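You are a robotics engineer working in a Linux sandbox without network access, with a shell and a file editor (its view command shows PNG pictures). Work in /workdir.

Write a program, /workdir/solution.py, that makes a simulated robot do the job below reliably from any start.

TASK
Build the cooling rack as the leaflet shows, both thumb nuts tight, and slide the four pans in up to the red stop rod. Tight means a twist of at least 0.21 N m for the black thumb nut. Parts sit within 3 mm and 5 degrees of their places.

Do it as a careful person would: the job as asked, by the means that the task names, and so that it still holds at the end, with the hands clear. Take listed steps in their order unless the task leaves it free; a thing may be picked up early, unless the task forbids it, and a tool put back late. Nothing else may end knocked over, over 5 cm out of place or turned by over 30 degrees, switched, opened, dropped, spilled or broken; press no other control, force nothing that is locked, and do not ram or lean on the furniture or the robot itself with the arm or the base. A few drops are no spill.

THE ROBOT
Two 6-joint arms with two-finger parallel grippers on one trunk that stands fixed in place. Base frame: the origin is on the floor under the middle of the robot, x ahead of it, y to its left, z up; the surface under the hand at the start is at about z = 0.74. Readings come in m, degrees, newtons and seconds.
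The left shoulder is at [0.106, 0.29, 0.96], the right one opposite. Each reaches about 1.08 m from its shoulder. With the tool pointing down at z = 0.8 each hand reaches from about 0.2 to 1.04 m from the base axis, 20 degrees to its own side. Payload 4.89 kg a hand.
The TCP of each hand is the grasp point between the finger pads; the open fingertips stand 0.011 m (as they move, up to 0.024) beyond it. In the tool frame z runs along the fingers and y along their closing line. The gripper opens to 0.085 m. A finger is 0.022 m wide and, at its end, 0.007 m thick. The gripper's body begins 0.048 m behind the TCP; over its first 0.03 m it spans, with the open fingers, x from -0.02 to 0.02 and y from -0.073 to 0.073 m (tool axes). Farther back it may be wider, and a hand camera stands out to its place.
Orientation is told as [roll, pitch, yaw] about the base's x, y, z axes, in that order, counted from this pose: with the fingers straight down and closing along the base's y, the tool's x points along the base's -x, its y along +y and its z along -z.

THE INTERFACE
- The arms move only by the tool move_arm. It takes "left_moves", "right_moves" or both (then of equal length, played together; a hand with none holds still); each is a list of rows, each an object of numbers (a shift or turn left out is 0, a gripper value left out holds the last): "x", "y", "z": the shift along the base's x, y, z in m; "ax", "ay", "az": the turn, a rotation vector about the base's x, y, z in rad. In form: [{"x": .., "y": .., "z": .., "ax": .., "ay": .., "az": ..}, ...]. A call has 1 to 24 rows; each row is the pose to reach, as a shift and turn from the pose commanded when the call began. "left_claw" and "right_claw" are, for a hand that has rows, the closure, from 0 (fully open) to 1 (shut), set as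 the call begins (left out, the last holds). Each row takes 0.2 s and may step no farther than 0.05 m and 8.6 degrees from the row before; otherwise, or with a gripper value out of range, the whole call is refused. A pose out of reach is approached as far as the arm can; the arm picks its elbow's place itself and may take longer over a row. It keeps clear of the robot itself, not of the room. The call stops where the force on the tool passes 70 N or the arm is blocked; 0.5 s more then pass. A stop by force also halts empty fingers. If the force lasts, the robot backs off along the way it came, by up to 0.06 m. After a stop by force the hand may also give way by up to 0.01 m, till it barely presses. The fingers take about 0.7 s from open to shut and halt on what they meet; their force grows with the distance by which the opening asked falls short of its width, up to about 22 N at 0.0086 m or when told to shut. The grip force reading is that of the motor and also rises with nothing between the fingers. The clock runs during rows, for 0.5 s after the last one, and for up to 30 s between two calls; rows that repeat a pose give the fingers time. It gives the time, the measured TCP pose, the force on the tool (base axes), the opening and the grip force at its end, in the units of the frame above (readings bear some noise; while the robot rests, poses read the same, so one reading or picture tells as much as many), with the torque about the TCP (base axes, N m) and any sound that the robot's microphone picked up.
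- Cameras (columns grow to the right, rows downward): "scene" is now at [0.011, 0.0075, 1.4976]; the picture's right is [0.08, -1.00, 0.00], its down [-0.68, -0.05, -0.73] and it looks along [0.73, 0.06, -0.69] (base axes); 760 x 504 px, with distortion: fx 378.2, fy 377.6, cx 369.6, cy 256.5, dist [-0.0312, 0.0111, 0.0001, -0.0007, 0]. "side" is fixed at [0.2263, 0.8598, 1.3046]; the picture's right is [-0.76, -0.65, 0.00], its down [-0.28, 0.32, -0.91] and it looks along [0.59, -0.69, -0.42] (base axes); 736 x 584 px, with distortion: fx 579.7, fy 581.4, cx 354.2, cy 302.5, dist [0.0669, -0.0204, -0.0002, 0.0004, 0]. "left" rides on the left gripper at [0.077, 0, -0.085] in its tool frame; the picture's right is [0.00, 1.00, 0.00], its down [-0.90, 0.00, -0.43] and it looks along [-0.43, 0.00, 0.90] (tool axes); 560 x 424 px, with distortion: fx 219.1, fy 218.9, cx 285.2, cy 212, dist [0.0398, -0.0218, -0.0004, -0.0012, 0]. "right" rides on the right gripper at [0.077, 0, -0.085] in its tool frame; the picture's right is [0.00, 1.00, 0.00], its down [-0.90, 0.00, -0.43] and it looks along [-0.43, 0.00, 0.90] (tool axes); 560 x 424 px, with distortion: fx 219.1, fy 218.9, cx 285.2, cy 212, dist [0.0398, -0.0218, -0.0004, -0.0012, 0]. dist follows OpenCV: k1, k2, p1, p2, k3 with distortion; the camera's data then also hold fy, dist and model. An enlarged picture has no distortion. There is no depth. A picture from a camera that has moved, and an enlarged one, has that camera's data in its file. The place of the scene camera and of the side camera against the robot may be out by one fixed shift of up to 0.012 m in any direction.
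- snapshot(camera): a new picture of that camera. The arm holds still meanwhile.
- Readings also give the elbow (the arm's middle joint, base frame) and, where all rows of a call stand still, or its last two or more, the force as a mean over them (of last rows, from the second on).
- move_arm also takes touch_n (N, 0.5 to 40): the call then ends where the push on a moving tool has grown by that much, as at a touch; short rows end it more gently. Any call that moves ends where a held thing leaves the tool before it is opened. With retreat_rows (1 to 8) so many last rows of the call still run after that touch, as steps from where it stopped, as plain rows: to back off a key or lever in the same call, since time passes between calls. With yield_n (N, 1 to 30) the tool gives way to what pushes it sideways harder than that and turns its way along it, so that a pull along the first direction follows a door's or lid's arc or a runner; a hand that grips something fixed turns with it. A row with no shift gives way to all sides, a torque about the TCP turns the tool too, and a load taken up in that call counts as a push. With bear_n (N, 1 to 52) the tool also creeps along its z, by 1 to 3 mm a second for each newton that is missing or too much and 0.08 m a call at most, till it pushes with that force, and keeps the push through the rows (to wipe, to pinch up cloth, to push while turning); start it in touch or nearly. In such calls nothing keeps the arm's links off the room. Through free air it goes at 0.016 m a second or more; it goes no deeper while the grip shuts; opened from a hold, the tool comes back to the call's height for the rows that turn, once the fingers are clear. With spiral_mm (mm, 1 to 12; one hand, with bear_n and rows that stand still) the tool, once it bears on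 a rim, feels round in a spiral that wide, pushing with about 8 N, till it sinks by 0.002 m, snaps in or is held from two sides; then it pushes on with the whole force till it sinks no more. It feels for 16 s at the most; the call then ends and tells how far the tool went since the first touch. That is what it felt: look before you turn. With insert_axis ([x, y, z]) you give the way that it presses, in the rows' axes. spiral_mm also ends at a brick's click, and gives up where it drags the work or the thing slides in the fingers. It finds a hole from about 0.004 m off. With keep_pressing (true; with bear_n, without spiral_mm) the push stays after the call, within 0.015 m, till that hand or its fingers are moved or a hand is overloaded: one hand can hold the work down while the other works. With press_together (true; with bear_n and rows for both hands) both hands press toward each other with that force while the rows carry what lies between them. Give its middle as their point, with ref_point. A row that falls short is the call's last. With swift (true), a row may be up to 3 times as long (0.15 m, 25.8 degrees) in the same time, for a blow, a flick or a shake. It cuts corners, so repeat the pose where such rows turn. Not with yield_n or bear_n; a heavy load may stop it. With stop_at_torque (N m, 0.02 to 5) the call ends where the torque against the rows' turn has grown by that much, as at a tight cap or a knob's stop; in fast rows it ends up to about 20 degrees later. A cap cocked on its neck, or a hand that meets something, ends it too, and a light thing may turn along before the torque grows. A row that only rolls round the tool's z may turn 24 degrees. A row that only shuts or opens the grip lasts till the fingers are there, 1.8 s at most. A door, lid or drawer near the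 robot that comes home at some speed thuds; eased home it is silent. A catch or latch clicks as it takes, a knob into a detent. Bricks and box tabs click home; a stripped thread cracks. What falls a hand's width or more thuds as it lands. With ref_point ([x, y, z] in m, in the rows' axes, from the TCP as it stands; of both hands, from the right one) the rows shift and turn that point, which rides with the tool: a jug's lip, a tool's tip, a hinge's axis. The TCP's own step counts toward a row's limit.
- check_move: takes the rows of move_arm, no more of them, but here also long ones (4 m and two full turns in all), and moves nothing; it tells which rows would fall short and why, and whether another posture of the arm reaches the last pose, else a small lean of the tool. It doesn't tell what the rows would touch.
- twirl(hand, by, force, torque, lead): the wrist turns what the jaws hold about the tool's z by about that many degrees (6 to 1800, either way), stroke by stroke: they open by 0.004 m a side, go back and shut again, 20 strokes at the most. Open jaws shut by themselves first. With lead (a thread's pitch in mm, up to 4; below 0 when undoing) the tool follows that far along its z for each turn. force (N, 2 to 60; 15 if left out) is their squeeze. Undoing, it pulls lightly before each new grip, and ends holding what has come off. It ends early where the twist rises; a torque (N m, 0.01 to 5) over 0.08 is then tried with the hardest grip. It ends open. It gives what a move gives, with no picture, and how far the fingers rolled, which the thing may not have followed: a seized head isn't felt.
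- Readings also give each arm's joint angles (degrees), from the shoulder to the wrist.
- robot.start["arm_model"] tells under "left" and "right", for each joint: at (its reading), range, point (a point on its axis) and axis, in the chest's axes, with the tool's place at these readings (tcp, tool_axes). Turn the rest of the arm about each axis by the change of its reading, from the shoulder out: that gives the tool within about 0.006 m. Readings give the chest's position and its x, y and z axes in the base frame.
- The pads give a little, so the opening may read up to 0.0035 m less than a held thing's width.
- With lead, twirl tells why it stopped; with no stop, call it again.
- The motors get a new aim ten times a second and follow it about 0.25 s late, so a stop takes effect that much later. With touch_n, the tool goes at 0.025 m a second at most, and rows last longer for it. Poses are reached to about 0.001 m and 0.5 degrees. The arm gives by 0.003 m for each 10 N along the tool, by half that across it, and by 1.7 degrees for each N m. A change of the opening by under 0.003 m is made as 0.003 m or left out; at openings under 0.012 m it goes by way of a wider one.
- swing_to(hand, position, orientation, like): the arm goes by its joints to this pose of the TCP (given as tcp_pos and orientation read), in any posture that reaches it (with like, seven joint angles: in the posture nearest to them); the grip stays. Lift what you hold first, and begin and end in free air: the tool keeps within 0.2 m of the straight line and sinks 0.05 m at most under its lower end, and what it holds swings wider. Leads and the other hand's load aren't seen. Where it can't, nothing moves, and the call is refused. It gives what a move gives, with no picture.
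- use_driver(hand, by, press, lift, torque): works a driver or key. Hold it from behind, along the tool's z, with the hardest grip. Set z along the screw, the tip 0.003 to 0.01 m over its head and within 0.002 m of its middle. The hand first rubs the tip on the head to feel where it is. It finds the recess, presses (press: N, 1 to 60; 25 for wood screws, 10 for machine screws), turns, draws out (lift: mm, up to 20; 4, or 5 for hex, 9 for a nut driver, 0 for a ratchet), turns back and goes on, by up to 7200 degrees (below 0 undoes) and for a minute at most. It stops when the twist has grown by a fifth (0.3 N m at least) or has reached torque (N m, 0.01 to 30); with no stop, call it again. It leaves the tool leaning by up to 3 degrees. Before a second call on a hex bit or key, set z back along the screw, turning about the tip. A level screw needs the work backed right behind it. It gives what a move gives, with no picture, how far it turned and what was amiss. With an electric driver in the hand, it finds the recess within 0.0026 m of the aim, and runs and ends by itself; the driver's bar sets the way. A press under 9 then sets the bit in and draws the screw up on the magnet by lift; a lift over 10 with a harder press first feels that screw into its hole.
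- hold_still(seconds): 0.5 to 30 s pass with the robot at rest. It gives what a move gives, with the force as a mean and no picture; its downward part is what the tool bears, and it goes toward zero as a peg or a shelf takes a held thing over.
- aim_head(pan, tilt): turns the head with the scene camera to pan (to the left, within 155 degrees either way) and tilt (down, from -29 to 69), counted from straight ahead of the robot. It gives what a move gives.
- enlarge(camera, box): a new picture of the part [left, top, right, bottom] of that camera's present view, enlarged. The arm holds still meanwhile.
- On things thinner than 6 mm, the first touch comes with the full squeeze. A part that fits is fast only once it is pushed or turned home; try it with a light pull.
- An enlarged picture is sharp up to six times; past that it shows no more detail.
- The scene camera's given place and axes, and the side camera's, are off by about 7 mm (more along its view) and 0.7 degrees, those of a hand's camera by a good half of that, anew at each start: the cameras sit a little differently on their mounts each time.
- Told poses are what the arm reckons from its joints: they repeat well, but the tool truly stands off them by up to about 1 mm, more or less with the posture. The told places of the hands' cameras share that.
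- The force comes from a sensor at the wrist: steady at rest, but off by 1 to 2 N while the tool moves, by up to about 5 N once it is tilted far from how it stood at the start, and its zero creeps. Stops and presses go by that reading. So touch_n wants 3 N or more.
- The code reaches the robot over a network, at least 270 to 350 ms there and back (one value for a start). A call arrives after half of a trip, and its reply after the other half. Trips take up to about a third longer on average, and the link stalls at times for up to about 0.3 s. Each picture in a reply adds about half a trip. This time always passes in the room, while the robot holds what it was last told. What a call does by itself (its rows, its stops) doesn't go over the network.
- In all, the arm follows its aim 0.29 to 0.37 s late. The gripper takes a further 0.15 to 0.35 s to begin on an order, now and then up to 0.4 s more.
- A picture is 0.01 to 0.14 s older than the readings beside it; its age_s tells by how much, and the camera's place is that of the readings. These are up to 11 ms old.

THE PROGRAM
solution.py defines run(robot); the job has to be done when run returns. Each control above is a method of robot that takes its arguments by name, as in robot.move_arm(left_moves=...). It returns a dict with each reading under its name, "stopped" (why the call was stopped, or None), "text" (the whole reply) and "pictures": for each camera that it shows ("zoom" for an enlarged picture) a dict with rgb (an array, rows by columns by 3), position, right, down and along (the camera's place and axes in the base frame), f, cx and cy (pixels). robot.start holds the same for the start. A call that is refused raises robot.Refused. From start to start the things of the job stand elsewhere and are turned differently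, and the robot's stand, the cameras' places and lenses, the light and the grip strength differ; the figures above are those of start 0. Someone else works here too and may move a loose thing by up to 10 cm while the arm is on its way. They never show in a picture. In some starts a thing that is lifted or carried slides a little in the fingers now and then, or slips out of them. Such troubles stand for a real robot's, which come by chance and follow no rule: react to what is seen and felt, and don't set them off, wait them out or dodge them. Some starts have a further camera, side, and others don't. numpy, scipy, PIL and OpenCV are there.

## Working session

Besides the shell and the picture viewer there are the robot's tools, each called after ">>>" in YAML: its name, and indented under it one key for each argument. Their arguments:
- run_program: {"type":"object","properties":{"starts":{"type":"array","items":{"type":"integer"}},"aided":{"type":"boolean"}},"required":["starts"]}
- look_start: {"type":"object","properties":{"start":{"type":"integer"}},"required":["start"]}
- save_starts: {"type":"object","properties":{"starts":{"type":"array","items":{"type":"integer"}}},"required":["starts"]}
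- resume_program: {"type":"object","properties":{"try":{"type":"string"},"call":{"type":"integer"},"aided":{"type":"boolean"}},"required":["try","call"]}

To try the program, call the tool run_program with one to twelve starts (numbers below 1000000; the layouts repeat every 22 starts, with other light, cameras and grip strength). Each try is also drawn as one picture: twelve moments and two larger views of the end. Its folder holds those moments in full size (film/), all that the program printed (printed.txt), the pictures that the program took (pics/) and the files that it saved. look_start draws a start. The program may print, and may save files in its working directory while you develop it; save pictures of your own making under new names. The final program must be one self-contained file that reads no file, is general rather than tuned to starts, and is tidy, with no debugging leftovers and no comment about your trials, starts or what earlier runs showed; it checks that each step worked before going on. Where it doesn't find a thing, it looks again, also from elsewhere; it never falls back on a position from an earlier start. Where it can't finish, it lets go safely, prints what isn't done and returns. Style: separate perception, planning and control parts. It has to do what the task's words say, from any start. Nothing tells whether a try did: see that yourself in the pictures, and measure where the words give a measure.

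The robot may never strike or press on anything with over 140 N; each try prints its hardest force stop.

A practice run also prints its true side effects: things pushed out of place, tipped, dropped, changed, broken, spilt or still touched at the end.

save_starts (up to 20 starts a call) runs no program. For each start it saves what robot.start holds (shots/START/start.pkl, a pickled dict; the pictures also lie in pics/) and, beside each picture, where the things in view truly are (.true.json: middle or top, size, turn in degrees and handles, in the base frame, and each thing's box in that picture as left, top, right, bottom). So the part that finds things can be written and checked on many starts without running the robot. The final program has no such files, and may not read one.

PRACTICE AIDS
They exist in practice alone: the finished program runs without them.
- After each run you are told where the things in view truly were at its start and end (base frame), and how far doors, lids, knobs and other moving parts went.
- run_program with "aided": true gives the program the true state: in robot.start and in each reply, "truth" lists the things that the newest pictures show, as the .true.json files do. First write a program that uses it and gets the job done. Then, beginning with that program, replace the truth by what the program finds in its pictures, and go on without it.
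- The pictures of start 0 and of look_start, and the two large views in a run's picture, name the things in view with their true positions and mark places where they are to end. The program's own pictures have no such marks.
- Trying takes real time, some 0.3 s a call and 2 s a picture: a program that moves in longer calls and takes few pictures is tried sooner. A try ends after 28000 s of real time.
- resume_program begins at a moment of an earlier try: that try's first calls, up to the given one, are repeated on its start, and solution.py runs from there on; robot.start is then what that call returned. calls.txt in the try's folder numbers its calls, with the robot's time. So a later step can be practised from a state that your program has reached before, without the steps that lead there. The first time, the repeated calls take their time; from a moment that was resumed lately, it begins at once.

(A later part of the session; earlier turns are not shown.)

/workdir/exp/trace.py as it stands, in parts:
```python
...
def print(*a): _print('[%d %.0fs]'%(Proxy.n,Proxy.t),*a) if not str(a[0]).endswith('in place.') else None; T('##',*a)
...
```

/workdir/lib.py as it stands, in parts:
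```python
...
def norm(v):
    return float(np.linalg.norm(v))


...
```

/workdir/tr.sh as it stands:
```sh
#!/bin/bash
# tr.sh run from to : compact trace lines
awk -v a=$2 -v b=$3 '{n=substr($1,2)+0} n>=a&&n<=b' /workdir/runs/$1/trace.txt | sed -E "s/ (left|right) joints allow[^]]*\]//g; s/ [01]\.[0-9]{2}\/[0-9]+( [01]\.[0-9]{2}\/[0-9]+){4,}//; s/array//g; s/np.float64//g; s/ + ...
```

>>> run_program:
  starts: [54,55,56,57,58,59,60,61,62,63,64,65]

```text
start 54: the program ran to its end; ended at 886 s after 365 calls; force stops 0; side effects: none; picture: runs/023_start54/film.png
truly, at the start (base frame, m): side frame middle [0.91, 0.42, 0.857], turned -108.0 degrees; side frame middle [0.892, 0.363, 0.857], turned -108.0 degrees; red stop rod middle [0.787, 0.429, 0.838], turned -18.0 degrees; wooden top bar middle [0.867, -0.445, 0.754], turned -10.0 degrees; black bun pan middle [0.702, -0.269, 0.75], turned -90.0 degrees; silver bun pan middle [0.891, -0.288, 0.75], turned 167.0 degrees; black bun pan middle [0.958, 0.202, 0.75], turned -94.0 degrees; silver bun pan middle [0.766, 0.194, 0.75], turned 177.0 degrees; black thumb nut middle [0.668, -0.479, 0.747], turned -118.0 degrees; black thumb nut middle [0.859, -0.525, 0.747], turned -61.0 degrees
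truly, at the end (base frame, m): side frame middle [0.86, 0.044, 0.855], turned -90.0 degrees; side frame middle [0.86, -0.144, 0.855], turned 90.0 degrees; red stop rod middle [0.933, -0.05, 0.836], turned -28.0 degrees; wooden top bar middle [0.859, -0.051, 0.959], turned 90.0 degrees; black bun pan middle [0.861, -0.048, 0.8], turned -90.0 degrees; silver bun pan middle [0.862, -0.049, 0.838], turned 90.0 degrees; black bun pan middle [0.861, -0.049, 0.876], turned -90.0 degrees; silver bun pan middle [0.862, -0.05, 0.914], turned -90.0 degrees; black thumb nut middle [0.86, 0.05, 0.96], turned -74.0 degrees; black thumb nut middle [0.86, -0.15, 0.96], turned -51.0 degrees
[187 441s] The right thumb nut is tight at 0.36 N m.
[292 703s] The left thumb nut is tight at 0.34 N m.
[365 884s] The rack is built and the four pans are in.
real 1277 cpu 49

start 55: the program ran to its end; ended at 820 s after 350 calls; force stops 0; side effects: none; picture: runs/023_start55/film.png
truly, at the start (base frame, m): side frame middle [0.9, 0.517, 0.857], turned -77.0 degrees; side frame middle [0.913, 0.459, 0.857], turned -77.0 degrees; red stop rod middle [0.789, 0.463, 0.838], turned 13.0 degrees; wooden top bar middle [0.825, -0.385, 0.754], turned -5.0 degrees; black bun pan middle [0.691, -0.188, 0.75], turned 87.0 degrees; silver bun pan middle [0.895, -0.244, 0.75], turned -87.0 degrees; black bun pan middle [0.95, 0.276, 0.75], turned -59.0 degrees; silver bun pan middle [0.739, 0.288, 0.75], turned -88.0 degrees; black thumb nut middle [0.864, -0.444, 0.747], turned -179.0 degrees; black thumb nut middle [0.885, -0.497, 0.747], turned -24.0 degrees; wooden frame holder middle [0.872, 0.481, 0.751], turned -77.0 degrees
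truly, at the end (base frame, m): side frame middle [0.86, 0.094, 0.855], turned -90.0 degrees; side frame middle [0.86, -0.094, 0.855], turned 90.0 degrees; red stop rod middle [0.933, 0.0, 0.836], turned 4.0 degrees; wooden top bar middle [0.86, -0.001, 0.959], turned 91.0 degrees; black bun pan middle [0.861, -0.001, 0.8], turned 90.0 degrees; silver bun pan middle [0.861, -0.001, 0.838], turned -90.0 degrees; black bun pan middle [0.861, 0.0, 0.876], turned -90.0 degrees; silver bun pan middle [0.861, -0.001, 0.914], turned -90.0 degrees; black thumb nut middle [0.86, -0.1, 0.96], turned -118.0 degrees; black thumb nut middle [0.86, 0.1, 0.96], turned 1.0 degrees
[189 440s] The right thumb nut is tight at 0.38 N m.
[266 618s] The left thumb nut is tight at 0.36 N m.
[328 772s] Trying again: the fingers did not close on the pan alone.
[350 819s] The rack is built and the four pans are in.
real 1164 cpu 50

start 56: the program ran to its end; ended at 911 s after 381 calls; force stops 0; side effects: none; picture: runs/023_start56/film.png
truly, at the start (base frame, m): side frame middle [0.87, 0.365, 0.857], turned -82.0 degrees; side frame middle [0.878, 0.305, 0.857], turned -82.0 degrees; red stop rod middle [0.755, 0.319, 0.838], turned 8.0 degrees; wooden top bar middle [0.664, -0.606, 0.754], turned 102.0 degrees; black bun pan middle [0.691, -0.4, 0.75], turned 178.0 degrees; silver bun pan middle [0.934, -0.36, 0.75], turned -127.0 degrees; black bun pan middle [0.875, 0.17, 0.75], turned 0.0 degrees; silver bun pan middle [0.693, 0.106, 0.75], turned 85.0 degrees; black thumb nut middle [0.797, -0.54, 0.747], turned 156.0 degrees; black thumb nut middle [0.762, -0.268, 0.747], turned -57.0 degrees; blue rack base middle [0.87, -0.1, 0.75], turned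 -90.0 degrees
truly, at the end (base frame, m): side frame middle [0.86, -0.006, 0.855], turned -90.0 degrees; side frame middle [0.86, -0.193, 0.855], turned 90.0 degrees; red stop rod middle [0.933, -0.1, 0.836], turned -43.0 degrees; wooden top bar middle [0.86, -0.1, 0.959], turned -89.0 degrees; black bun pan middle [0.862, -0.1, 0.8], turned -90.0 degrees; silver bun pan middle [0.861, -0.1, 0.914], turned -90.0 degrees; black bun pan middle [0.861, -0.101, 0.876], turned 90.0 degrees; silver bun pan middle [0.861, -0.101, 0.838], turned 90.0 degrees; black thumb nut middle [0.86, 0.0, 0.96], turned -174.0 degrees; black thumb nut middle [0.86, -0.199, 0.96], turned -80.0 degrees
[195 459s] The right thumb nut is tight at 0.43 N m.
[298 707s] The left thumb nut is tight at 0.31 N m.
[341 814s] Trying again: the fingers did not close on the pan alone.
[381 910s] The rack is built and the four pans are in.
real 1275 cpu 49

start 57: the program ran to its end; ended at 902 s after 386 calls; force stops 0; side effects: none; picture: runs/023_start57/film.png
truly, at the start (base frame, m): side frame middle [0.798, 0.435, 0.857], turned -89.0 degrees; side frame middle [0.799, 0.375, 0.857], turned -89.0 degrees; red stop rod middle [0.678, 0.403, 0.838], turned 1.0 degrees; wooden top bar middle [0.743, -0.432, 0.754], turned 8.0 degrees; black bun pan middle [0.676, -0.252, 0.75], turned -85.0 degrees; silver bun pan middle [0.89, -0.287, 0.75], turned -91.0 degrees; black bun pan middle [0.933, 0.202, 0.75], turned -84.0 degrees; silver bun pan middle [0.685, 0.107, 0.75], turned -76.0 degrees; black thumb nut middle [0.768, -0.555, 0.747], turned 92.0 degrees; black thumb nut middle [0.842, -0.541, 0.747], turned -1.0 degrees
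truly, at the end (base frame, m): side frame middle [0.86, 0.044, 0.855], turned -90.0 degrees; side frame middle [0.86, -0.144, 0.855], turned 90.0 degrees; red stop rod middle [0.933, -0.05, 0.836], turned -44.0 degrees; wooden top bar middle [0.86, -0.05, 0.959], turned 90.0 degrees; black bun pan middle [0.861, -0.05, 0.8], turned -90.0 degrees; silver bun pan middle [0.861, -0.05, 0.914], turned -90.0 degrees; black bun pan middle [0.862, -0.05, 0.876], turned -90.0 degrees; silver bun pan middle [0.861, -0.05, 0.838], turned -90.0 degrees; black thumb nut middle [0.86, 0.05, 0.96], turned 126.0 degrees; black thumb nut middle [0.86, -0.15, 0.96], turned 11.0 degrees
[203 467s] The right thumb nut is tight at 0.37 N m.
[306 708s] The left thumb nut is tight at 0.33 N m.
[386 901s] The rack is built and the four pans are in.
real 1281 cpu 49

start 58: the program ran to its end; ended at 917 s after 387 calls; force stops 0; side effects: none; picture: runs/023_start58/film.png
truly, at the start (base frame, m): side frame middle [0.902, 0.446, 0.857], turned -74.0 degrees; side frame middle [0.918, 0.388, 0.857], turned -74.0 degrees; red stop rod middle [0.794, 0.385, 0.838], turned 16.0 degrees; wooden top bar middle [0.918, -0.46, 0.754], turned -171.0 degrees; black bun pan middle [0.707, -0.292, 0.75], turned -87.0 degrees; silver bun pan middle [0.916, -0.276, 0.75], turned -172.0 degrees; black bun pan middle [0.915, 0.229, 0.75], turned 1.0 degrees; silver bun pan middle [0.684, 0.109, 0.75], turned -98.0 degrees; black thumb nut middle [0.735, -0.504, 0.747], turned -70.0 degrees; black thumb nut middle [0.967, -0.523, 0.747], turned 178.0 degrees
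truly, at the end (base frame, m): side frame middle [0.86, 0.044, 0.855], turned -90.0 degrees; side frame middle [0.86, -0.144, 0.855], turned 90.0 degrees; red stop rod middle [0.933, -0.05, 0.836], turned 4.0 degrees; wooden top bar middle [0.86, -0.05, 0.959], turned -90.0 degrees; black bun pan middle [0.862, -0.05, 0.876], turned -90.0 degrees; silver bun pan middle [0.861, -0.05, 0.914], turned 90.0 degrees; black bun pan middle [0.861, -0.05, 0.8], turned -90.0 degrees; silver bun pan middle [0.861, -0.051, 0.838], turned -90.0 degrees; black thumb nut middle [0.86, -0.15, 0.96], turned -60.0 degrees; black thumb nut middle [0.861, 0.05, 0.96], turned -155.0 degrees
[185 435s] The right thumb nut is tight at 0.32 N m.
[289 687s] The left thumb nut is tight at 0.37 N m.
[299 712s] Trying again: the fingers did not close on the pan alone.
[387 916s] The rack is built and the four pans are in.
real 1319 cpu 54

start 59: the program ran to its end; ended at 907 s after 391 calls; force stops 0; side effects: none; picture: runs/023_start59/film.png
truly, at the start (base frame, m): side frame middle [0.928, 0.361, 0.857], turned -96.0 degrees; side frame middle [0.922, 0.302, 0.857], turned -96.0 degrees; red stop rod middle [0.806, 0.345, 0.838], turned -6.0 degrees; wooden top bar middle [0.859, -0.543, 0.754], turned 3.0 degrees; black bun pan middle [0.686, -0.249, 0.75], turned 105.0 degrees; silver bun pan middle [0.896, -0.349, 0.75], turned -104.0 degrees; black bun pan middle [0.892, 0.148, 0.75], turned -83.0 degrees; silver bun pan middle [0.707, 0.142, 0.75], turned -86.0 degrees; black thumb nut middle [0.773, -0.465, 0.747], turned 124.0 degrees; black thumb nut middle [0.775, -0.61, 0.747], turned -172.0 degrees; blue rack base middle [0.87, -0.1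, 0.75], turned -90.0 degrees
truly, at the end (base frame, m): side frame middle [0.86, -0.006, 0.855], turned -90.0 degrees; side frame middle [0.86, -0.194, 0.855], turned 90.0 degrees; red stop rod middle [0.933, -0.1, 0.836], turned -13.0 degrees; wooden top bar middle [0.86, -0.1, 0.959], turned 91.0 degrees; black bun pan middle [0.861, -0.1, 0.8], turned 90.0 degrees; silver bun pan middle [0.862, -0.101, 0.838], turned -90.0 degrees; black bun pan middle [0.861, -0.1, 0.876], turned -90.0 degrees; silver bun pan middle [0.862, -0.1, 0.914], turned -90.0 degrees; black thumb nut middle [0.86, -0.2, 0.96], turned 133.0 degrees; black thumb nut middle [0.86, 0.0, 0.96], turned -126.0 degrees
[98 244s] Trying again: the bar no longer lies as it was seen.
[195 451s] The right thumb nut is tight at 0.31 N m.
[301 694s] The left thumb nut is tight at 0.30 N m.
[370 861s] Trying again: the pan slipped out of the fingers.
[391 906s] The rack is built and the four pans are in.
real 1279 cpu 54

start 60: the program ran to its end; ended at 1013 s after 432 calls; force stops 0; side effects: none; picture: runs/023_start60/film.png
truly, at the start (base frame, m): side frame middle [0.819, 0.359, 0.857], turned -59.0 degrees; side frame middle [0.85, 0.308, 0.857], turned -59.0 degrees; red stop rod middle [0.731, 0.273, 0.838], turned 31.0 degrees; wooden top bar middle [0.787, -0.544, 0.754], turned 1.0 degrees; black bun pan middle [0.763, -0.395, 0.75], turned -95.0 degrees; silver bun pan middle [0.968, -0.418, 0.75], turned -89.0 degrees; black bun pan middle [0.983, 0.096, 0.75], turned -94.0 degrees; silver bun pan middle [0.746, 0.094, 0.75], turned -94.0 degrees; black thumb nut middle [0.794, -0.718, 0.747], turned 39.0 degrees; black thumb nut middle [0.892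, -0.6, 0.747], turned 42.0 degrees; wooden frame holder middle [0.804, 0.316, 0.751], turned -59.0 degrees
truly, at the end (base frame, m): side frame middle [0.91, -0.056, 0.855], turned -90.0 degrees; side frame middle [0.91, -0.244, 0.855], turned 90.0 degrees; red stop rod middle [0.983, -0.15, 0.837], turned -14.0 degrees; wooden top bar middle [0.909, -0.15, 0.959], turned 90.0 degrees; black bun pan middle [0.91, -0.151, 0.8], turned -90.0 degrees; silver bun pan middle [0.912, -0.15, 0.914], turned -90.0 degrees; black bun pan middle [0.911, -0.149, 0.876], turned -90.0 degrees; silver bun pan middle [0.911, -0.151, 0.838], turned -90.0 degrees; black thumb nut middle [0.91, -0.05, 0.96], turned 67.0 degrees; black thumb nut middle [0.91, -0.25, 0.96], turned 40.0 degrees
[106 268s] Trying again: the bar slipped out of the fingers.
[118 291s] Trying again: the bar slipped out of the fingers.
[211 500s] The right thumb nut is tight at 0.34 N m.
[339 788s] The left thumb nut is tight at 0.35 N m.
[411 966s] Trying again: the pan slipped out of the fingers.
[432 1011s] The rack is built and the four pans are in.
real 1418 cpu 60

start 61: the program ran to its end; ended at 1009 s after 439 calls; force stops 0; side effects: none; picture: runs/023_start61/film.png
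truly, at the start (base frame, m): side frame middle [0.821, 0.391, 0.857], turned -107.0 degrees; side frame middle [0.803, 0.334, 0.857], turned -107.0 degrees; red stop rod middle [0.697, 0.398, 0.838], turned -17.0 degrees; wooden top bar middle [0.79, -0.508, 0.754], turned 21.0 degrees; black bun pan middle [0.693, -0.292, 0.75], turned -101.0 degrees; silver bun pan middle [0.893, -0.343, 0.75], turned 172.0 degrees; black bun pan middle [0.959, 0.172, 0.75], turned -1.0 degrees; silver bun pan middle [0.685, 0.172, 0.75], turned -87.0 degrees; black thumb nut middle [0.64, -0.532, 0.747], turned 78.0 degrees; black thumb nut middle [0.842, -0.607, 0.747], turned 81.0 degrees; wooden frame holder middle [0.779, 0.373, 0.751], turned -107.0 degrees
truly, at the end (base frame, m): side frame middle [0.86, -0.006, 0.855], turned -90.0 degrees; side frame middle [0.86, -0.194, 0.855], turned 90.0 degrees; red stop rod middle [0.933, -0.1, 0.836], turned -74.0 degrees; wooden top bar middle [0.86, -0.1, 0.959], turned 90.0 degrees; black bun pan middle [0.861, -0.099, 0.8], turned -90.0 degrees; silver bun pan middle [0.86, -0.099, 0.838], turned 90.0 degrees; black bun pan middle [0.861, -0.1, 0.876], turned 90.0 degrees; silver bun pan middle [0.861, -0.099, 0.914], turned -90.0 degrees; black thumb nut middle [0.86, -0.2, 0.96], turned 100.0 degrees; black thumb nut middle [0.86, 0.0, 0.96], turned 118.0 degrees
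[226 510s] The right thumb nut is tight at 0.30 N m.
[358 805s] The left thumb nut is tight at 0.40 N m.
[439 1007s] The rack is built and the four pans are in.
real 1449 cpu 51

start 62: the program ran to its end; ended at 903 s after 384 calls; force stops 0; side effects: none; picture: runs/023_start62/film.png
truly, at the start (base frame, m): side frame middle [0.888, 0.537, 0.857], turned -106.0 degrees; side frame middle [0.871, 0.48, 0.857], turned -106.0 degrees; red stop rod middle [0.764, 0.543, 0.838], turned -16.0 degrees; wooden top bar middle [0.711, -0.249, 0.754], turned -143.0 degrees; black bun pan middle [0.688, -0.026, 0.75], turned -88.0 degrees; silver bun pan middle [0.91, -0.214, 0.75], turned 95.0 degrees; black bun pan middle [1.011, 0.295, 0.75], turned -33.0 degrees; silver bun pan middle [0.694, 0.28, 0.75], turned -96.0 degrees; black thumb nut middle [0.794, -0.525, 0.747], turned 73.0 degrees; black thumb nut middle [0.865, -0.41, 0.747], turned -122.0 degrees; wooden frame holder middle [0.846, 0.519, 0.751], turned -106.0 degrees
truly, at the end (base frame, m): side frame middle [0.86, 0.144, 0.855], turned -90.0 degrees; side frame middle [0.86, -0.044, 0.855], turned 90.0 degrees; red stop rod middle [0.933, 0.05, 0.836], turned -44.0 degrees; wooden top bar middle [0.86, 0.051, 0.959], turned -89.0 degrees; black bun pan middle [0.861, 0.05, 0.8], turned -91.0 degrees; silver bun pan middle [0.862, 0.05, 0.914], turned 90.0 degrees; black bun pan middle [0.861, 0.05, 0.876], turned -90.0 degrees; silver bun pan middle [0.862, 0.049, 0.838], turned -90.0 degrees; black thumb nut middle [0.86, 0.15, 0.96], turned 100.0 degrees; black thumb nut middle [0.86, -0.05, 0.96], turned -119.0 degrees
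[215 508s] The right thumb nut is tight at 0.38 N m.
[290 682s] The left thumb nut is tight at 0.34 N m.
[384 902s] The rack is built and the four pans are in.
real 1270 cpu 50

start 63: the program ran to its end; ended at 841 s after 359 calls; force stops 0; side effects: none; picture: runs/023_start63/film.png
truly, at the start (base frame, m): side frame middle [0.764, 0.476, 0.857], turned -91.0 degrees; side frame middle [0.763, 0.416, 0.857], turned -91.0 degrees; red stop rod middle [0.644, 0.449, 0.838], turned -1.0 degrees; wooden top bar middle [0.716, -0.462, 0.754], turned 34.0 degrees; black bun pan middle [0.702, -0.245, 0.75], turned -91.0 degrees; silver bun pan middle [0.945, -0.205, 0.75], turned 0.0 degrees; black bun pan middle [0.943, 0.266, 0.75], turned 83.0 degrees; silver bun pan middle [0.674, 0.175, 0.75], turned 91.0 degrees; black thumb nut middle [0.806, -0.219, 0.747], turned -176.0 degrees; black thumb nut middle [0.952, -0.39, 0.747], turned 37.0 degrees
truly, at the end (base frame, m): side frame middle [0.86, 0.094, 0.855], turned -90.0 degrees; side frame middle [0.86, -0.094, 0.855], turned 90.0 degrees; red stop rod middle [0.933, 0.0, 0.836], turned -59.0 degrees; wooden top bar middle [0.86, -0.001, 0.959], turned 90.0 degrees; black bun pan middle [0.861, 0.001, 0.8], turned -90.0 degrees; silver bun pan middle [0.861, 0.001, 0.914], turned -90.0 degrees; black bun pan middle [0.862, 0.0, 0.876], turned 90.0 degrees; silver bun pan middle [0.862, 0.001, 0.838], turned 90.0 degrees; black thumb nut middle [0.86, -0.1, 0.96], turned -180.0 degrees; black thumb nut middle [0.86, 0.1, 0.96], turned 49.0 degrees
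[197 454s] The right thumb nut is tight at 0.37 N m.
[273 637s] The left thumb nut is tight at 0.36 N m.
[359 840s] The rack is built and the four pans are in.
real 1188 cpu 54

start 64: the program ran to its end; ended at 908 s after 381 calls; force stops 0; side effects: none; picture: runs/023_start64/film.png
truly, at the start (base frame, m): side frame middle [0.889, 0.43, 0.857], turned -120.0 degrees; side frame middle [0.859, 0.378, 0.857], turned -120.0 degrees; red stop rod middle [0.771, 0.465, 0.838], turned -30.0 degrees; wooden top bar middle [0.792, -0.458, 0.754], turned 172.0 degrees; black bun pan middle [0.69, -0.201, 0.75], turned -90.0 degrees; silver bun pan middle [0.933, -0.3, 0.75], turned -92.0 degrees; black bun pan middle [0.897, 0.199, 0.75], turned 169.0 degrees; silver bun pan middle [0.692, 0.168, 0.75], turned -98.0 degrees; black thumb nut middle [0.802, -0.633, 0.747], turned 24.0 degrees; black thumb nut middle [0.795, -0.566, 0.747], turned -112.0 degrees
truly, at the end (base frame, m): side frame middle [0.86, 0.044, 0.855], turned -90.0 degrees; side frame middle [0.86, -0.144, 0.855], turned 90.0 degrees; red stop rod middle [0.933, -0.05, 0.836], turned -45.0 degrees; wooden top bar middle [0.86, -0.05, 0.959], turned -89.0 degrees; black bun pan middle [0.861, -0.05, 0.8], turned -90.0 degrees; silver bun pan middle [0.861, -0.05, 0.914], turned -90.0 degrees; black bun pan middle [0.861, -0.05, 0.876], turned -90.0 degrees; silver bun pan middle [0.862, -0.049, 0.838], turned -90.0 degrees; black thumb nut middle [0.86, 0.05, 0.96], turned 73.0 degrees; black thumb nut middle [0.86, -0.15, 0.96], turned -102.0 degrees
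[185 439s] The right thumb nut is tight at 0.35 N m.
[294 698s] The left thumb nut is tight at 0.30 N m.
[318 761s] Trying again: the fingers met something on their way to the pan.
[381 906s] The rack is built and the four pans are in.
real 1277 cpu 51

start 65: the program ran to its end; ended at 914 s after 378 calls; force stops 0; side effects: none; picture: runs/023_start65/film.png
truly, at the start (base frame, m): side frame middle [0.932, 0.46, 0.857], turned -91.0 degrees; side frame middle [0.931, 0.4, 0.857], turned -91.0 degrees; red stop rod middle [0.811, 0.434, 0.838], turned -1.0 degrees; wooden top bar middle [0.895, -0.51, 0.754], turned -177.0 degrees; black bun pan middle [0.729, -0.305, 0.75], turned 9.0 degrees; silver bun pan middle [0.94, -0.344, 0.75], turned 101.0 degrees; black bun pan middle [0.966, 0.194, 0.75], turned -10.0 degrees; silver bun pan middle [0.69, 0.096, 0.75], turned -94.0 degrees; black thumb nut middle [0.916, -0.598, 0.747], turned 25.0 degrees; black thumb nut middle [0.829, -0.592, 0.747], turned -163.0 degrees
truly, at the end (base frame, m): side frame middle [0.86, 0.044, 0.855], turned -90.0 degrees; side frame middle [0.86, -0.144, 0.855], turned 90.0 degrees; red stop rod middle [0.933, -0.05, 0.836], turned -13.0 degrees; wooden top bar middle [0.86, -0.05, 0.959], turned -90.0 degrees; black bun pan middle [0.861, -0.051, 0.8], turned 90.0 degrees; silver bun pan middle [0.861, -0.051, 0.914], turned 90.0 degrees; black bun pan middle [0.86, -0.05, 0.876], turned -90.0 degrees; silver bun pan middle [0.861, -0.051, 0.838], turned -90.0 degrees; black thumb nut middle [0.86, 0.05, 0.96], turned 55.0 degrees; black thumb nut middle [0.86, -0.15, 0.96], turned -133.0 degrees
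[189 450s] The right thumb nut is tight at 0.33 N m.
[292 704s] The left thumb nut is tight at 0.35 N m.
[378 912s] The rack is built and the four pans are in.
real 1307 cpu 53
```

```bash
cd /workdir; ./tr.sh 023_start55 322 334 'survey|touch|mv . 1 ' 170;  ./tr.sh 023_start56 335 347 'survey|touch|mv . 1 ' 170; ./tr.sh 023_start58 293 305 'survey|touch|mv . 1 ' 170; cat > mg.sh <<'E'
for r in runs/$1*; do echo -n "${r##*start} "; grep -h "press_home" $r/trace.txt | sed -E "s/.*press_home \('(.)[a-z]*', (np\.)?(.)[a-z]*_?, 'h=([-0-9.]+)'.*/\1\3\4/" | tr '\n' ' '; echo -n " | "; grep -h pull_tight $r/trace.txt | sed -E "s/.*\((-?0\.[0-9]{1,2})[0-9]*, (np.float64\()?([0-9]+).*/\1@\3/" | tr '\n' ' '; echo; done
E
bash mg.sh 023
```

```text
[324 765s] mv l 6 {touch_n: 6} [0.6708 0.2861 0.7712] [22.8 0.1 -88.8] F [-0.4 0.4 0.9] M [-0.03 -0.04 -0.05] w 0.0159 0.0 stopped in row 6: the force on the tool changed
[325 767s] mv l 1 [0.67 0.2861 0.7723] [22.8 0.1 -88.8] F [-0.4 0.0 0.3] M [0.05 -0.03 -0.04] w 0.0159 0.0
[326 768s] mv l 1 [0.67 0.2852 0.7733] [22.8 0.1 -88.8] F [-0.4 0.1 0.0] M [0.02 -0.03 -0.02] w 0.0 25.0
[327 770s] mv l 1 [0.6699 0.2852 0.7733] [22.8 0.1 -88.8] F [-0.3 0.2 0.0] M [0.0 -0.04 -0.03] w 0.0159 0.0
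[333 776s] survey le[1141 -361 869] ba[869 0 749] ho[873 482 749] pa[672 246 751]
[335 798s] survey le[1162 -482 869] ba[ 869 -100 749] ho[840 332 748] pa[876 170 748] pa[ 932 -360 749]
[338 809s] mv l 6 {touch_n: 6} [0.8742 0.2371 0.7683] [-22.6 0.1 0.1] F [1.3 -0.5 0.5] M [0.08 0.12 -0.03] w 0.0158 0.1
[339 810s] mv l 1 [0.8741 0.2372 0.7683] [-22.6 0.1 0.1] F [1.1 -0.4 0.4] M [0.05 0.09 -0.02] w 0.0 25.1
[340 812s] mv l 1 [0.8741 0.2372 0.7683] [-22.6 0.1 0.1] F [1.4 -0.4 0.7] M [0.08 0.13 -0.03] w 0.0158 0.1
[346 818s] survey le[1162 -482 869] ba[ 869 -100 749] ho[840 332 748] pa[804 140 750] pa[ 932 -360 749]
[295 705s] mv l 5 {touch_n: 6} [0.9145 0.296 0.7709] [-22.7 0.0 0.8] F [0.3 0.6 1.6] M [-0.02 0.03 0.01] w 0.0156 0.1 stopped in row 5: the force on the tool changed by a
[296 707s] mv l 1 [0.9142 0.2969 0.7722] [-22.7 0.0 0.9] F [0.7 -0.2 0.8] M [0.03 0.08 -0.02] w 0.0156 0.0
[297 709s] mv l 1 [0.9142 0.2969 0.7722] [-22.7 0.0 0.9] F [0.6 -0.3 1.1] M [0.06 0.07 -0.02] w 0.0 34.6
[298 710s] mv l 1 [0.9142 0.2969 0.7722] [-22.7 0.0 0.9] F [0.9 0.0 0.9] M [0.02 0.1 -0.03] w 0.016 0.1
[304 716s] survey le[1156 -358 865] ba[870 -50 749] ho[879 407 747] pa[ 706 -290 749] pa[686 109 749] pa[988 264 748] pa[ 912 -274 751]
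54 fT-1.0 fT-0.5 rT-0.7 bT-0.1 nT5.9 nT6.1  | 0.36@2188 0.33@2241 
55 fT-1.0 fT-1.1 rT-1.3 bT0.0 nT6.4 nT6.5  | 0.37@2192 0.35@2187 
56 fF14.5 fT-0.4 fT-0.0 rT-1.1 bT0.2 nT6.7 nT6.8  | 0.42@2195 0.31@2171 
57 fT-1.1 fT-0.6 rT-0.6 bT-0.6 nT6.1 nT6.6  | 0.23@2182 0.36@2192 0.32@2176 
58 fT-1.3 fT-0.4 rT-0.3 bT-0.2 nT6.5 nT6.2  | 0.32@2177 0.36@2232 
59 fT-0.9 fT-0.0 rT-1.1 bT-0.1 nT6.3 nT6.2  | 0.30@2190 0.30@2173 
60 fT-0.1 fT-0.5 rT-1.1 bT-1.1 nT6.6 nT6.8  | 0.34@2176 0.01@1602 0.35@2186 
61 fT-0.6 fT-0.6 rT-1.3 bT-0.5 nT6.6 nT6.3  | 0.17@2186 0.20@2209 0.29@2231 0.10@2187 0.39@2240 
62 fT-1.6 fT-0.7 rT-0.5 bT-0.6 nT6.2 nT6.5  | 0.37@2199 0.34@2177 
63 fT-1.3 fT-1.0 rF13.5 rT-1.3 bT-0.1 nT6.9 nT6.5  | 0.36@2180 0.35@2182 
64 fT-1.5 fT-0.9 rT-2.2 bT-0.2 nT5.9 nT6.0  | 0.35@2177 0.30@2182 
65 fT-0.9 fT0.2 rT-1.4 bF19.0 bT-1.1 nT6.1 nT6.5  | 0.33@2175 0.34@2247 
```

```bash
cd /workdir && cat > s4.py <<'E'
import re,glob,sys
rows=[]
for r in sorted(sum((glob.glob('runs/'+g) for g in sys.argv[1:]),[])):
    L=open(r+'/trace.txt').read().split('\n')
    for i,l in enumerate(L):
        m=re.search(r"pull_tight \((-?[\d.]+)",l)
        if m and float(m[1])>0.09:
            j=i-4; M=[]
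            while float(re.search(r" w [\d.]+ ([\d.]+)",L[j])[1])>5:
                M.append(float(re.search(r"M \[[^,]*,[^,]*, ([-\d.]+)\]",L[j])[1])); j-=1
            f=float(re.search(r" w [\d.]+ ([\d.]+)",L[i-4])[1]); lean=float(re.findall(r"\[[^,]*, ([^,]*),[^]]*\]",L[i-4].split('mv')[1])[1])
            rows.append((f,r[-2:],round(float(m[1]),2),round(lean),' '.join('%d'%round(100*x) for x in M[::-1])))
rows.sort()
for x in rows[:8]+[x for x in rows[8:] if x[2]<0.315]: print(*x)
print(len(rows),rows[-1][0])
E
python s4.py '017*' '02[0-3]*'
```

```text
21.2 39 0.34 0 0 11 10 4 4 -2 15 20 24 24 28 30 34 36
21.4 39 0.35 -22 5 8 3 6 23 28 27 31 35 38 41 42
21.6 13 0.33 0 -3 10 20 21 28 33 34
21.6 13 0.36 -15 -2 3 6 11 14 17 21 25 28 30 35 39
21.6 47 0.3 0 2 16 24 24 29 33 29 31 27 26 26 21 18 16
22.1 47 0.36 0 2 17 21 16 27 33 37 39
22.3 48 0.34 -22 -1 11 9 5 1 23 24 21 30 37
23.0 48 0.34 0 1 22 27 31 32 38
23.5 59 0.31 0 0 16 17 22 26 32 30 26 21 18 18
23.5 61 0.2 0 0 17 21 19 15 12 8 3
23.7 61 0.18 0 0 17 19 15 10 9 7 -2
23.8 61 0.11 -22 2 14 9 2 -4
23.9 59 0.3 -22 6 13 36 47
24.1 61 0.3 0 3 31 31 26 25 22 18 14
25.6 51 0.26 0 -3 16 20 21 28 22 20 19 13 9
26.0 51 0.3 -15 2 27 32 26 26 20 17 15
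26.2 14 0.29 0 1 20 22 28 32 27 25 23 16 14
26.9 14 0.21 -15 0 21 23 21 20 18 13 7
27.7 45 0.22 0 0 11 14 16 21 25 19 19 15 11 8
27.8 45 0.12 -15 -5 9 11 4 0 -7
27.9 40 0.23 -15 -4 7 10 17 19 20 26 22 19 15 10 11
31.3 16 0.25 -22 -7 25 23 22 17 11 7
32.1 56 0.31 -22 -8 14 18 24 35
32.2 38 0.13 -30 -10 -3 1 4 2 -3 -13
33.2 41 0.13 0 0 18 11 4 2 -7
33.8 41 0.12 0 0 16 10 6 3 -8
33.8 41 0.17 0 2 19 18 10 6 1
34.1 19 0.24 0 -1 18 22 24 22 18 13 8
34.4 21 0.23 -15 -3 1 1 2 3 7 8 16 17 15 22 21 16 10 6
34.5 21 0.17 0 1 19 19 18 13 11 6 -6
35.7 64 0.3 -15 0 10 12 14 19 20 32 27 24 19 15
36.1 20 0.23 -15 -5 7 11 16 17 18 16 13 4 -1
36.9 53 0.31 -15 -9 7 14 24 24 30
39.6 32 0.19 0 -1 16 17 24 16 17 10 4
39.6 t8 0.31 0 1 12 15 20 23 28 29 34 27 21 18
42.8 17 0.16 0 0 12 18 16 10 5 4
43.3 17 0.29 0 0 25 29 30 22 29 23 18 11
43.6 49 0.23 -15 0 27 24 9 -1
43.7 57 0.24 0 0 12 18 21 26 21 13 10 -1
117 44.6
```

```bash
cd /workdir && n=$(grep -m1 pull_tight runs/023_start61/trace.txt | sed -E 's/^\[([0-9]+).*/\1/'); ./tr.sh 023_start61 $((n-18)) $((n+46)) . 150 | sed -E 's/\[0\.[0-9]+ -?0\.[0-9]+ (0\.[0-9]+)\]/\1/; s/mv r//; s/ [0-9]+s\]/]/' | grep -v "w 0.04\|w 0.039"; grep -il "crack\|sound\|click" runs/02[0-3]*/trace.txt | head -3; grep -ih "crack" runs/*/trace.txt | head -3
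```

```text
[166]  1 0.9784 [0.1 -0.1 157.5] F [0.1 0.6 -0.1] M [-0.07 -0.03 0.0] w 0.026 23.8
[167]  19 {swift: False stop_at_torque: 0.13} 0.9782 [0.3 -0.1 91.7] F [0.6 -0.3 0.3] M [0.07 0.07 -0.13] w 0.026 23.0 stopp
[173]  1 0.9789 [0.0 0.1 157.9] F [-0.3 -0.6 0.6] M [0.13 -0.03 0.0] w 0.0281 24.0
[174]  1 0.9788 [0.0 0.1 155.2] F [0.6 -0.7 2.3] M [0.07 0.1 0.17] w 0.0281 23.6
[175]  1 0.9788 [0.0 0.1 152.2] F [0.5 -0.9 2.9] M [0.14 0.05 0.19] w 0.0281 23.8
[176]  1 0.9786 [0.0 0.1 148.7] F [0.6 -1.2 2.5] M [0.17 0.08 0.15] w 0.0275 23.9
[177]  1 0.9786 [0.1 0.1 145.6] F [-0.7 -0.9 3.9] M [0.08 0.1 0.1] w 0.0275 24.0
[178]  1 0.9786 [0.1 0.0 142.5] F [0.0 -1.1 0.1] M [0.18 0.0 0.09] w 0.0272 23.7
[179]  1 0.9786 [0.1 0.0 139.7] F [0.1 -0.9 0.5] M [0.12 0.03 0.07] w 0.0269 24.2
[180]  1 0.9787 [0.1 0.1 136.4] F [-0.8 -3.2 -0.1] M [0.09 0.01 -0.02] w 0.0264 23.7
[183] pull_tight (0.1768027689506144 (2186.905092241483)) 
[186]  1 0.9785 [0.3 0.1 157.5] F [0.2 -1.9 -0.3] M [0.13 0.02 0.03] w 0.0281 23.9
[187]  19 {swift: False stop_at_torque: 0.13} 0.9785 [0.2 0.1 156.2] F [0.2 -0.8 0.5] M [0.08 0.03 -0.16] w 0.0281 23.7 stop
[193]  1 0.9785 [0.2 0.1 158.2] F [1.0 -1.0 0.4] M [0.17 0.14 0.0] w 0.0281 24.0
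[194]  1 0.9784 [-0.1 -0.1 154.9] F [0.2 -0.9 -0.1] M [0.03 0.07 0.17] w 0.0281 23.7
[195]  1 0.9784 [-0.1 -0.1 152.2] F [0.1 -0.8 0.3] M [0.09 0.02 0.21] w 0.0281 23.9
[196]  1 0.9784 [-0.1 -0.1 148.9] F [0.2 -0.7 0.0] M [0.08 0.02 0.19] w 0.0281 23.8
[197]  1 0.9784 [-0.1 -0.1 145.9] F [0.8 -1.0 0.7] M [0.13 0.12 0.15] w 0.0275 23.7
[198]  1 0.9784 [-0.1 -0.1 142.7] F [0.1 -0.1 0.2] M [0.02 0.02 0.12] w 0.0275 23.5
[199]  1 0.9784 [-0.1 -0.1 139.7] F [0.5 -0.8 -0.1] M [0.12 0.06 0.08] w 0.0272 23.5
[200]  1 0.9784 [-0.1 -0.1 136.4] F [0.1 -0.5 -0.8] M [0.08 0.02 0.03] w 0.0269 23.5
[203] pull_tight (0.2001881744298724 (2209.310184482966)) 
[206]  1 0.9785 [0.0 0.0 157.5] F [0.5 -0.2 0.3] M [0.08 0.02 0.02] w 0.0281 24.0
[207]  19 {swift: False stop_at_torque: 0.13} 0.9785 [0.0 -0.1 156.3] F [0.3 -0.2 0.2] M [0.06 0.0 -0.14] w 0.0275 23.9 stop
[213]  1 0.9785 [0.0 0.0 158.4] F [0.2 -0.6 0.1] M [0.09 0.06 0.03] w 0.0275 23.9
[214]  1 0.9785 [0.0 -0.1 155.4] F [0.8 -0.5 -0.1] M [0.07 0.08 0.31] w 0.0275 24.3
[215]  1 0.9785 [0.0 -0.1 152.0] F [0.0 -0.3 0.1] M [0.05 0.0 0.31] w 0.0275 23.9
[216]  1 0.9785 [0.0 -0.1 149.1] F [1.1 -0.3 -0.2] M [0.05 0.17 0.26] w 0.0281 23.8
[217]  1 0.9785 [0.0 -0.1 145.7] F [0.1 -0.8 0.3] M [0.11 0.04 0.25] w 0.0281 23.8
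[218]  1 0.9784 [0.0 -0.1 142.5] F [0.3 -1.5 -0.1] M [0.2 0.04 0.22] w 0.0281 23.2
[219]  1 0.9784 [0.0 -0.1 139.6] F [-0.5 -0.8 -0.4] M [0.09 -0.05 0.18] w 0.0281 23.1
[220]  1 0.9784 [0.0 -0.1 136.7] F [0.1 -0.7 0.4] M [0.09 0.03 0.14] w 0.0275 24.1
[223] pull_tight (0.29663278221533573 (2231.6152767244494)) 
[226] rack_in [ 1.2 -0.3 0.1 0.1 0.1 -0.2] 0.80/418 0.83/422
[226] misfit (nut ([-2.  0.6 0.1 -0.4 -0.3 0.2])) 0.95/111 0.80/418 0.83/422
[226] ## The right thumb nut is tight at 0.30 N m.
[226] ===== left thumb nut
[229] survey le[1130 -402 870] ba[870 -99 749] ho[778 375 750] nu[ 843 -608 746] pa[ 693 -292 750] pa[684 173 750] pa[959 173 749] pa[ 893 -342 7
[229] next_leg ((4.4) right 1 seat) 
```

```bash
cd /workdir; python - <<'E'
import re,glob
import numpy as np
from numpy import array
from collections import defaultdict
D=defaultdict(list)
for r in sorted(glob.glob('runs/017*')+glob.glob('runs/02[0-3]*')):
    if r.endswith(('020_start35','020_start33')): continue
    L=open(r+'/trace.txt').read().split('\n')
    for i,l in enumerate(L[:-1]):
        m=re.search(r"misfit (\(.*\))(.*)",l)
        if m:
            k,d=eval(m[1]); k+='_tight'*('is tight' in L[i+1]); k+='_renudged'*(k=='pan' and '##' not in L[i+1])
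            D[k].append((np.linalg.norm(d[:3]),np.linalg.norm(d[3:]),r[5:8]+r[-2:],d[:3].tolist()))
for k,v in D.items():
    v.sort(); print(k,len(v),'median %.1f'%v[len(v)//2][0],'max ang %.1f'%max(x[1] for x in v),[(x[2],x[3]) for x in v[-3:]])
E
```

```text
frame 92 median 0.5 max ang 0.4 [('02245', [-0.1, -0.2, -0.8]), ('01721', [0.6, -0.4, -0.5]), ('02252', [0.6, -0.3, -0.7])]
rod 46 median 1.3 max ang 0.3 [('01713', [1.3, -0.6, -1.2]), ('02251', [1.3, 0.2, -1.4]), ('02358', [1.5, -0.2, -1.3])]
bar 46 median 0.5 max ang 0.5 [('01721', [0.1, 0.5, -1.0]), ('01716', [-0.1, 1.2, -0.1]), ('01711', [1.0, 0.7, 0.2])]
nut 95 median 0.6 max ang 0.7 [('01721', [0.6, 0.7, -1.8]), ('01711', [1.3, 0.6, -2.0]), ('01721', [1.5, 0.4, -2.1])]
nut_tight 93 median 0.4 max ang 0.6 [('02358', [-2.1, 0.6, 0.2]), ('01711', [-1.8, 0.8, -1.0]), ('02252', [-2.2, 0.3, -0.1])]
pan_renudged 39 median 1.4 max ang 0.6 [('01721', [-2.5, -0.2, -0.5]), ('02363', [-5.1, -0.1, 0.2]), ('02360', [-12.2, -0.6, -0.0])]
pan 188 median 0.7 max ang 0.9 [('02355', [0.4, -1.5, 0.2]), ('02359', [0.9, -1.4, 0.1]), ('017t8', [-0.7, 1.2, -2.0])]
```

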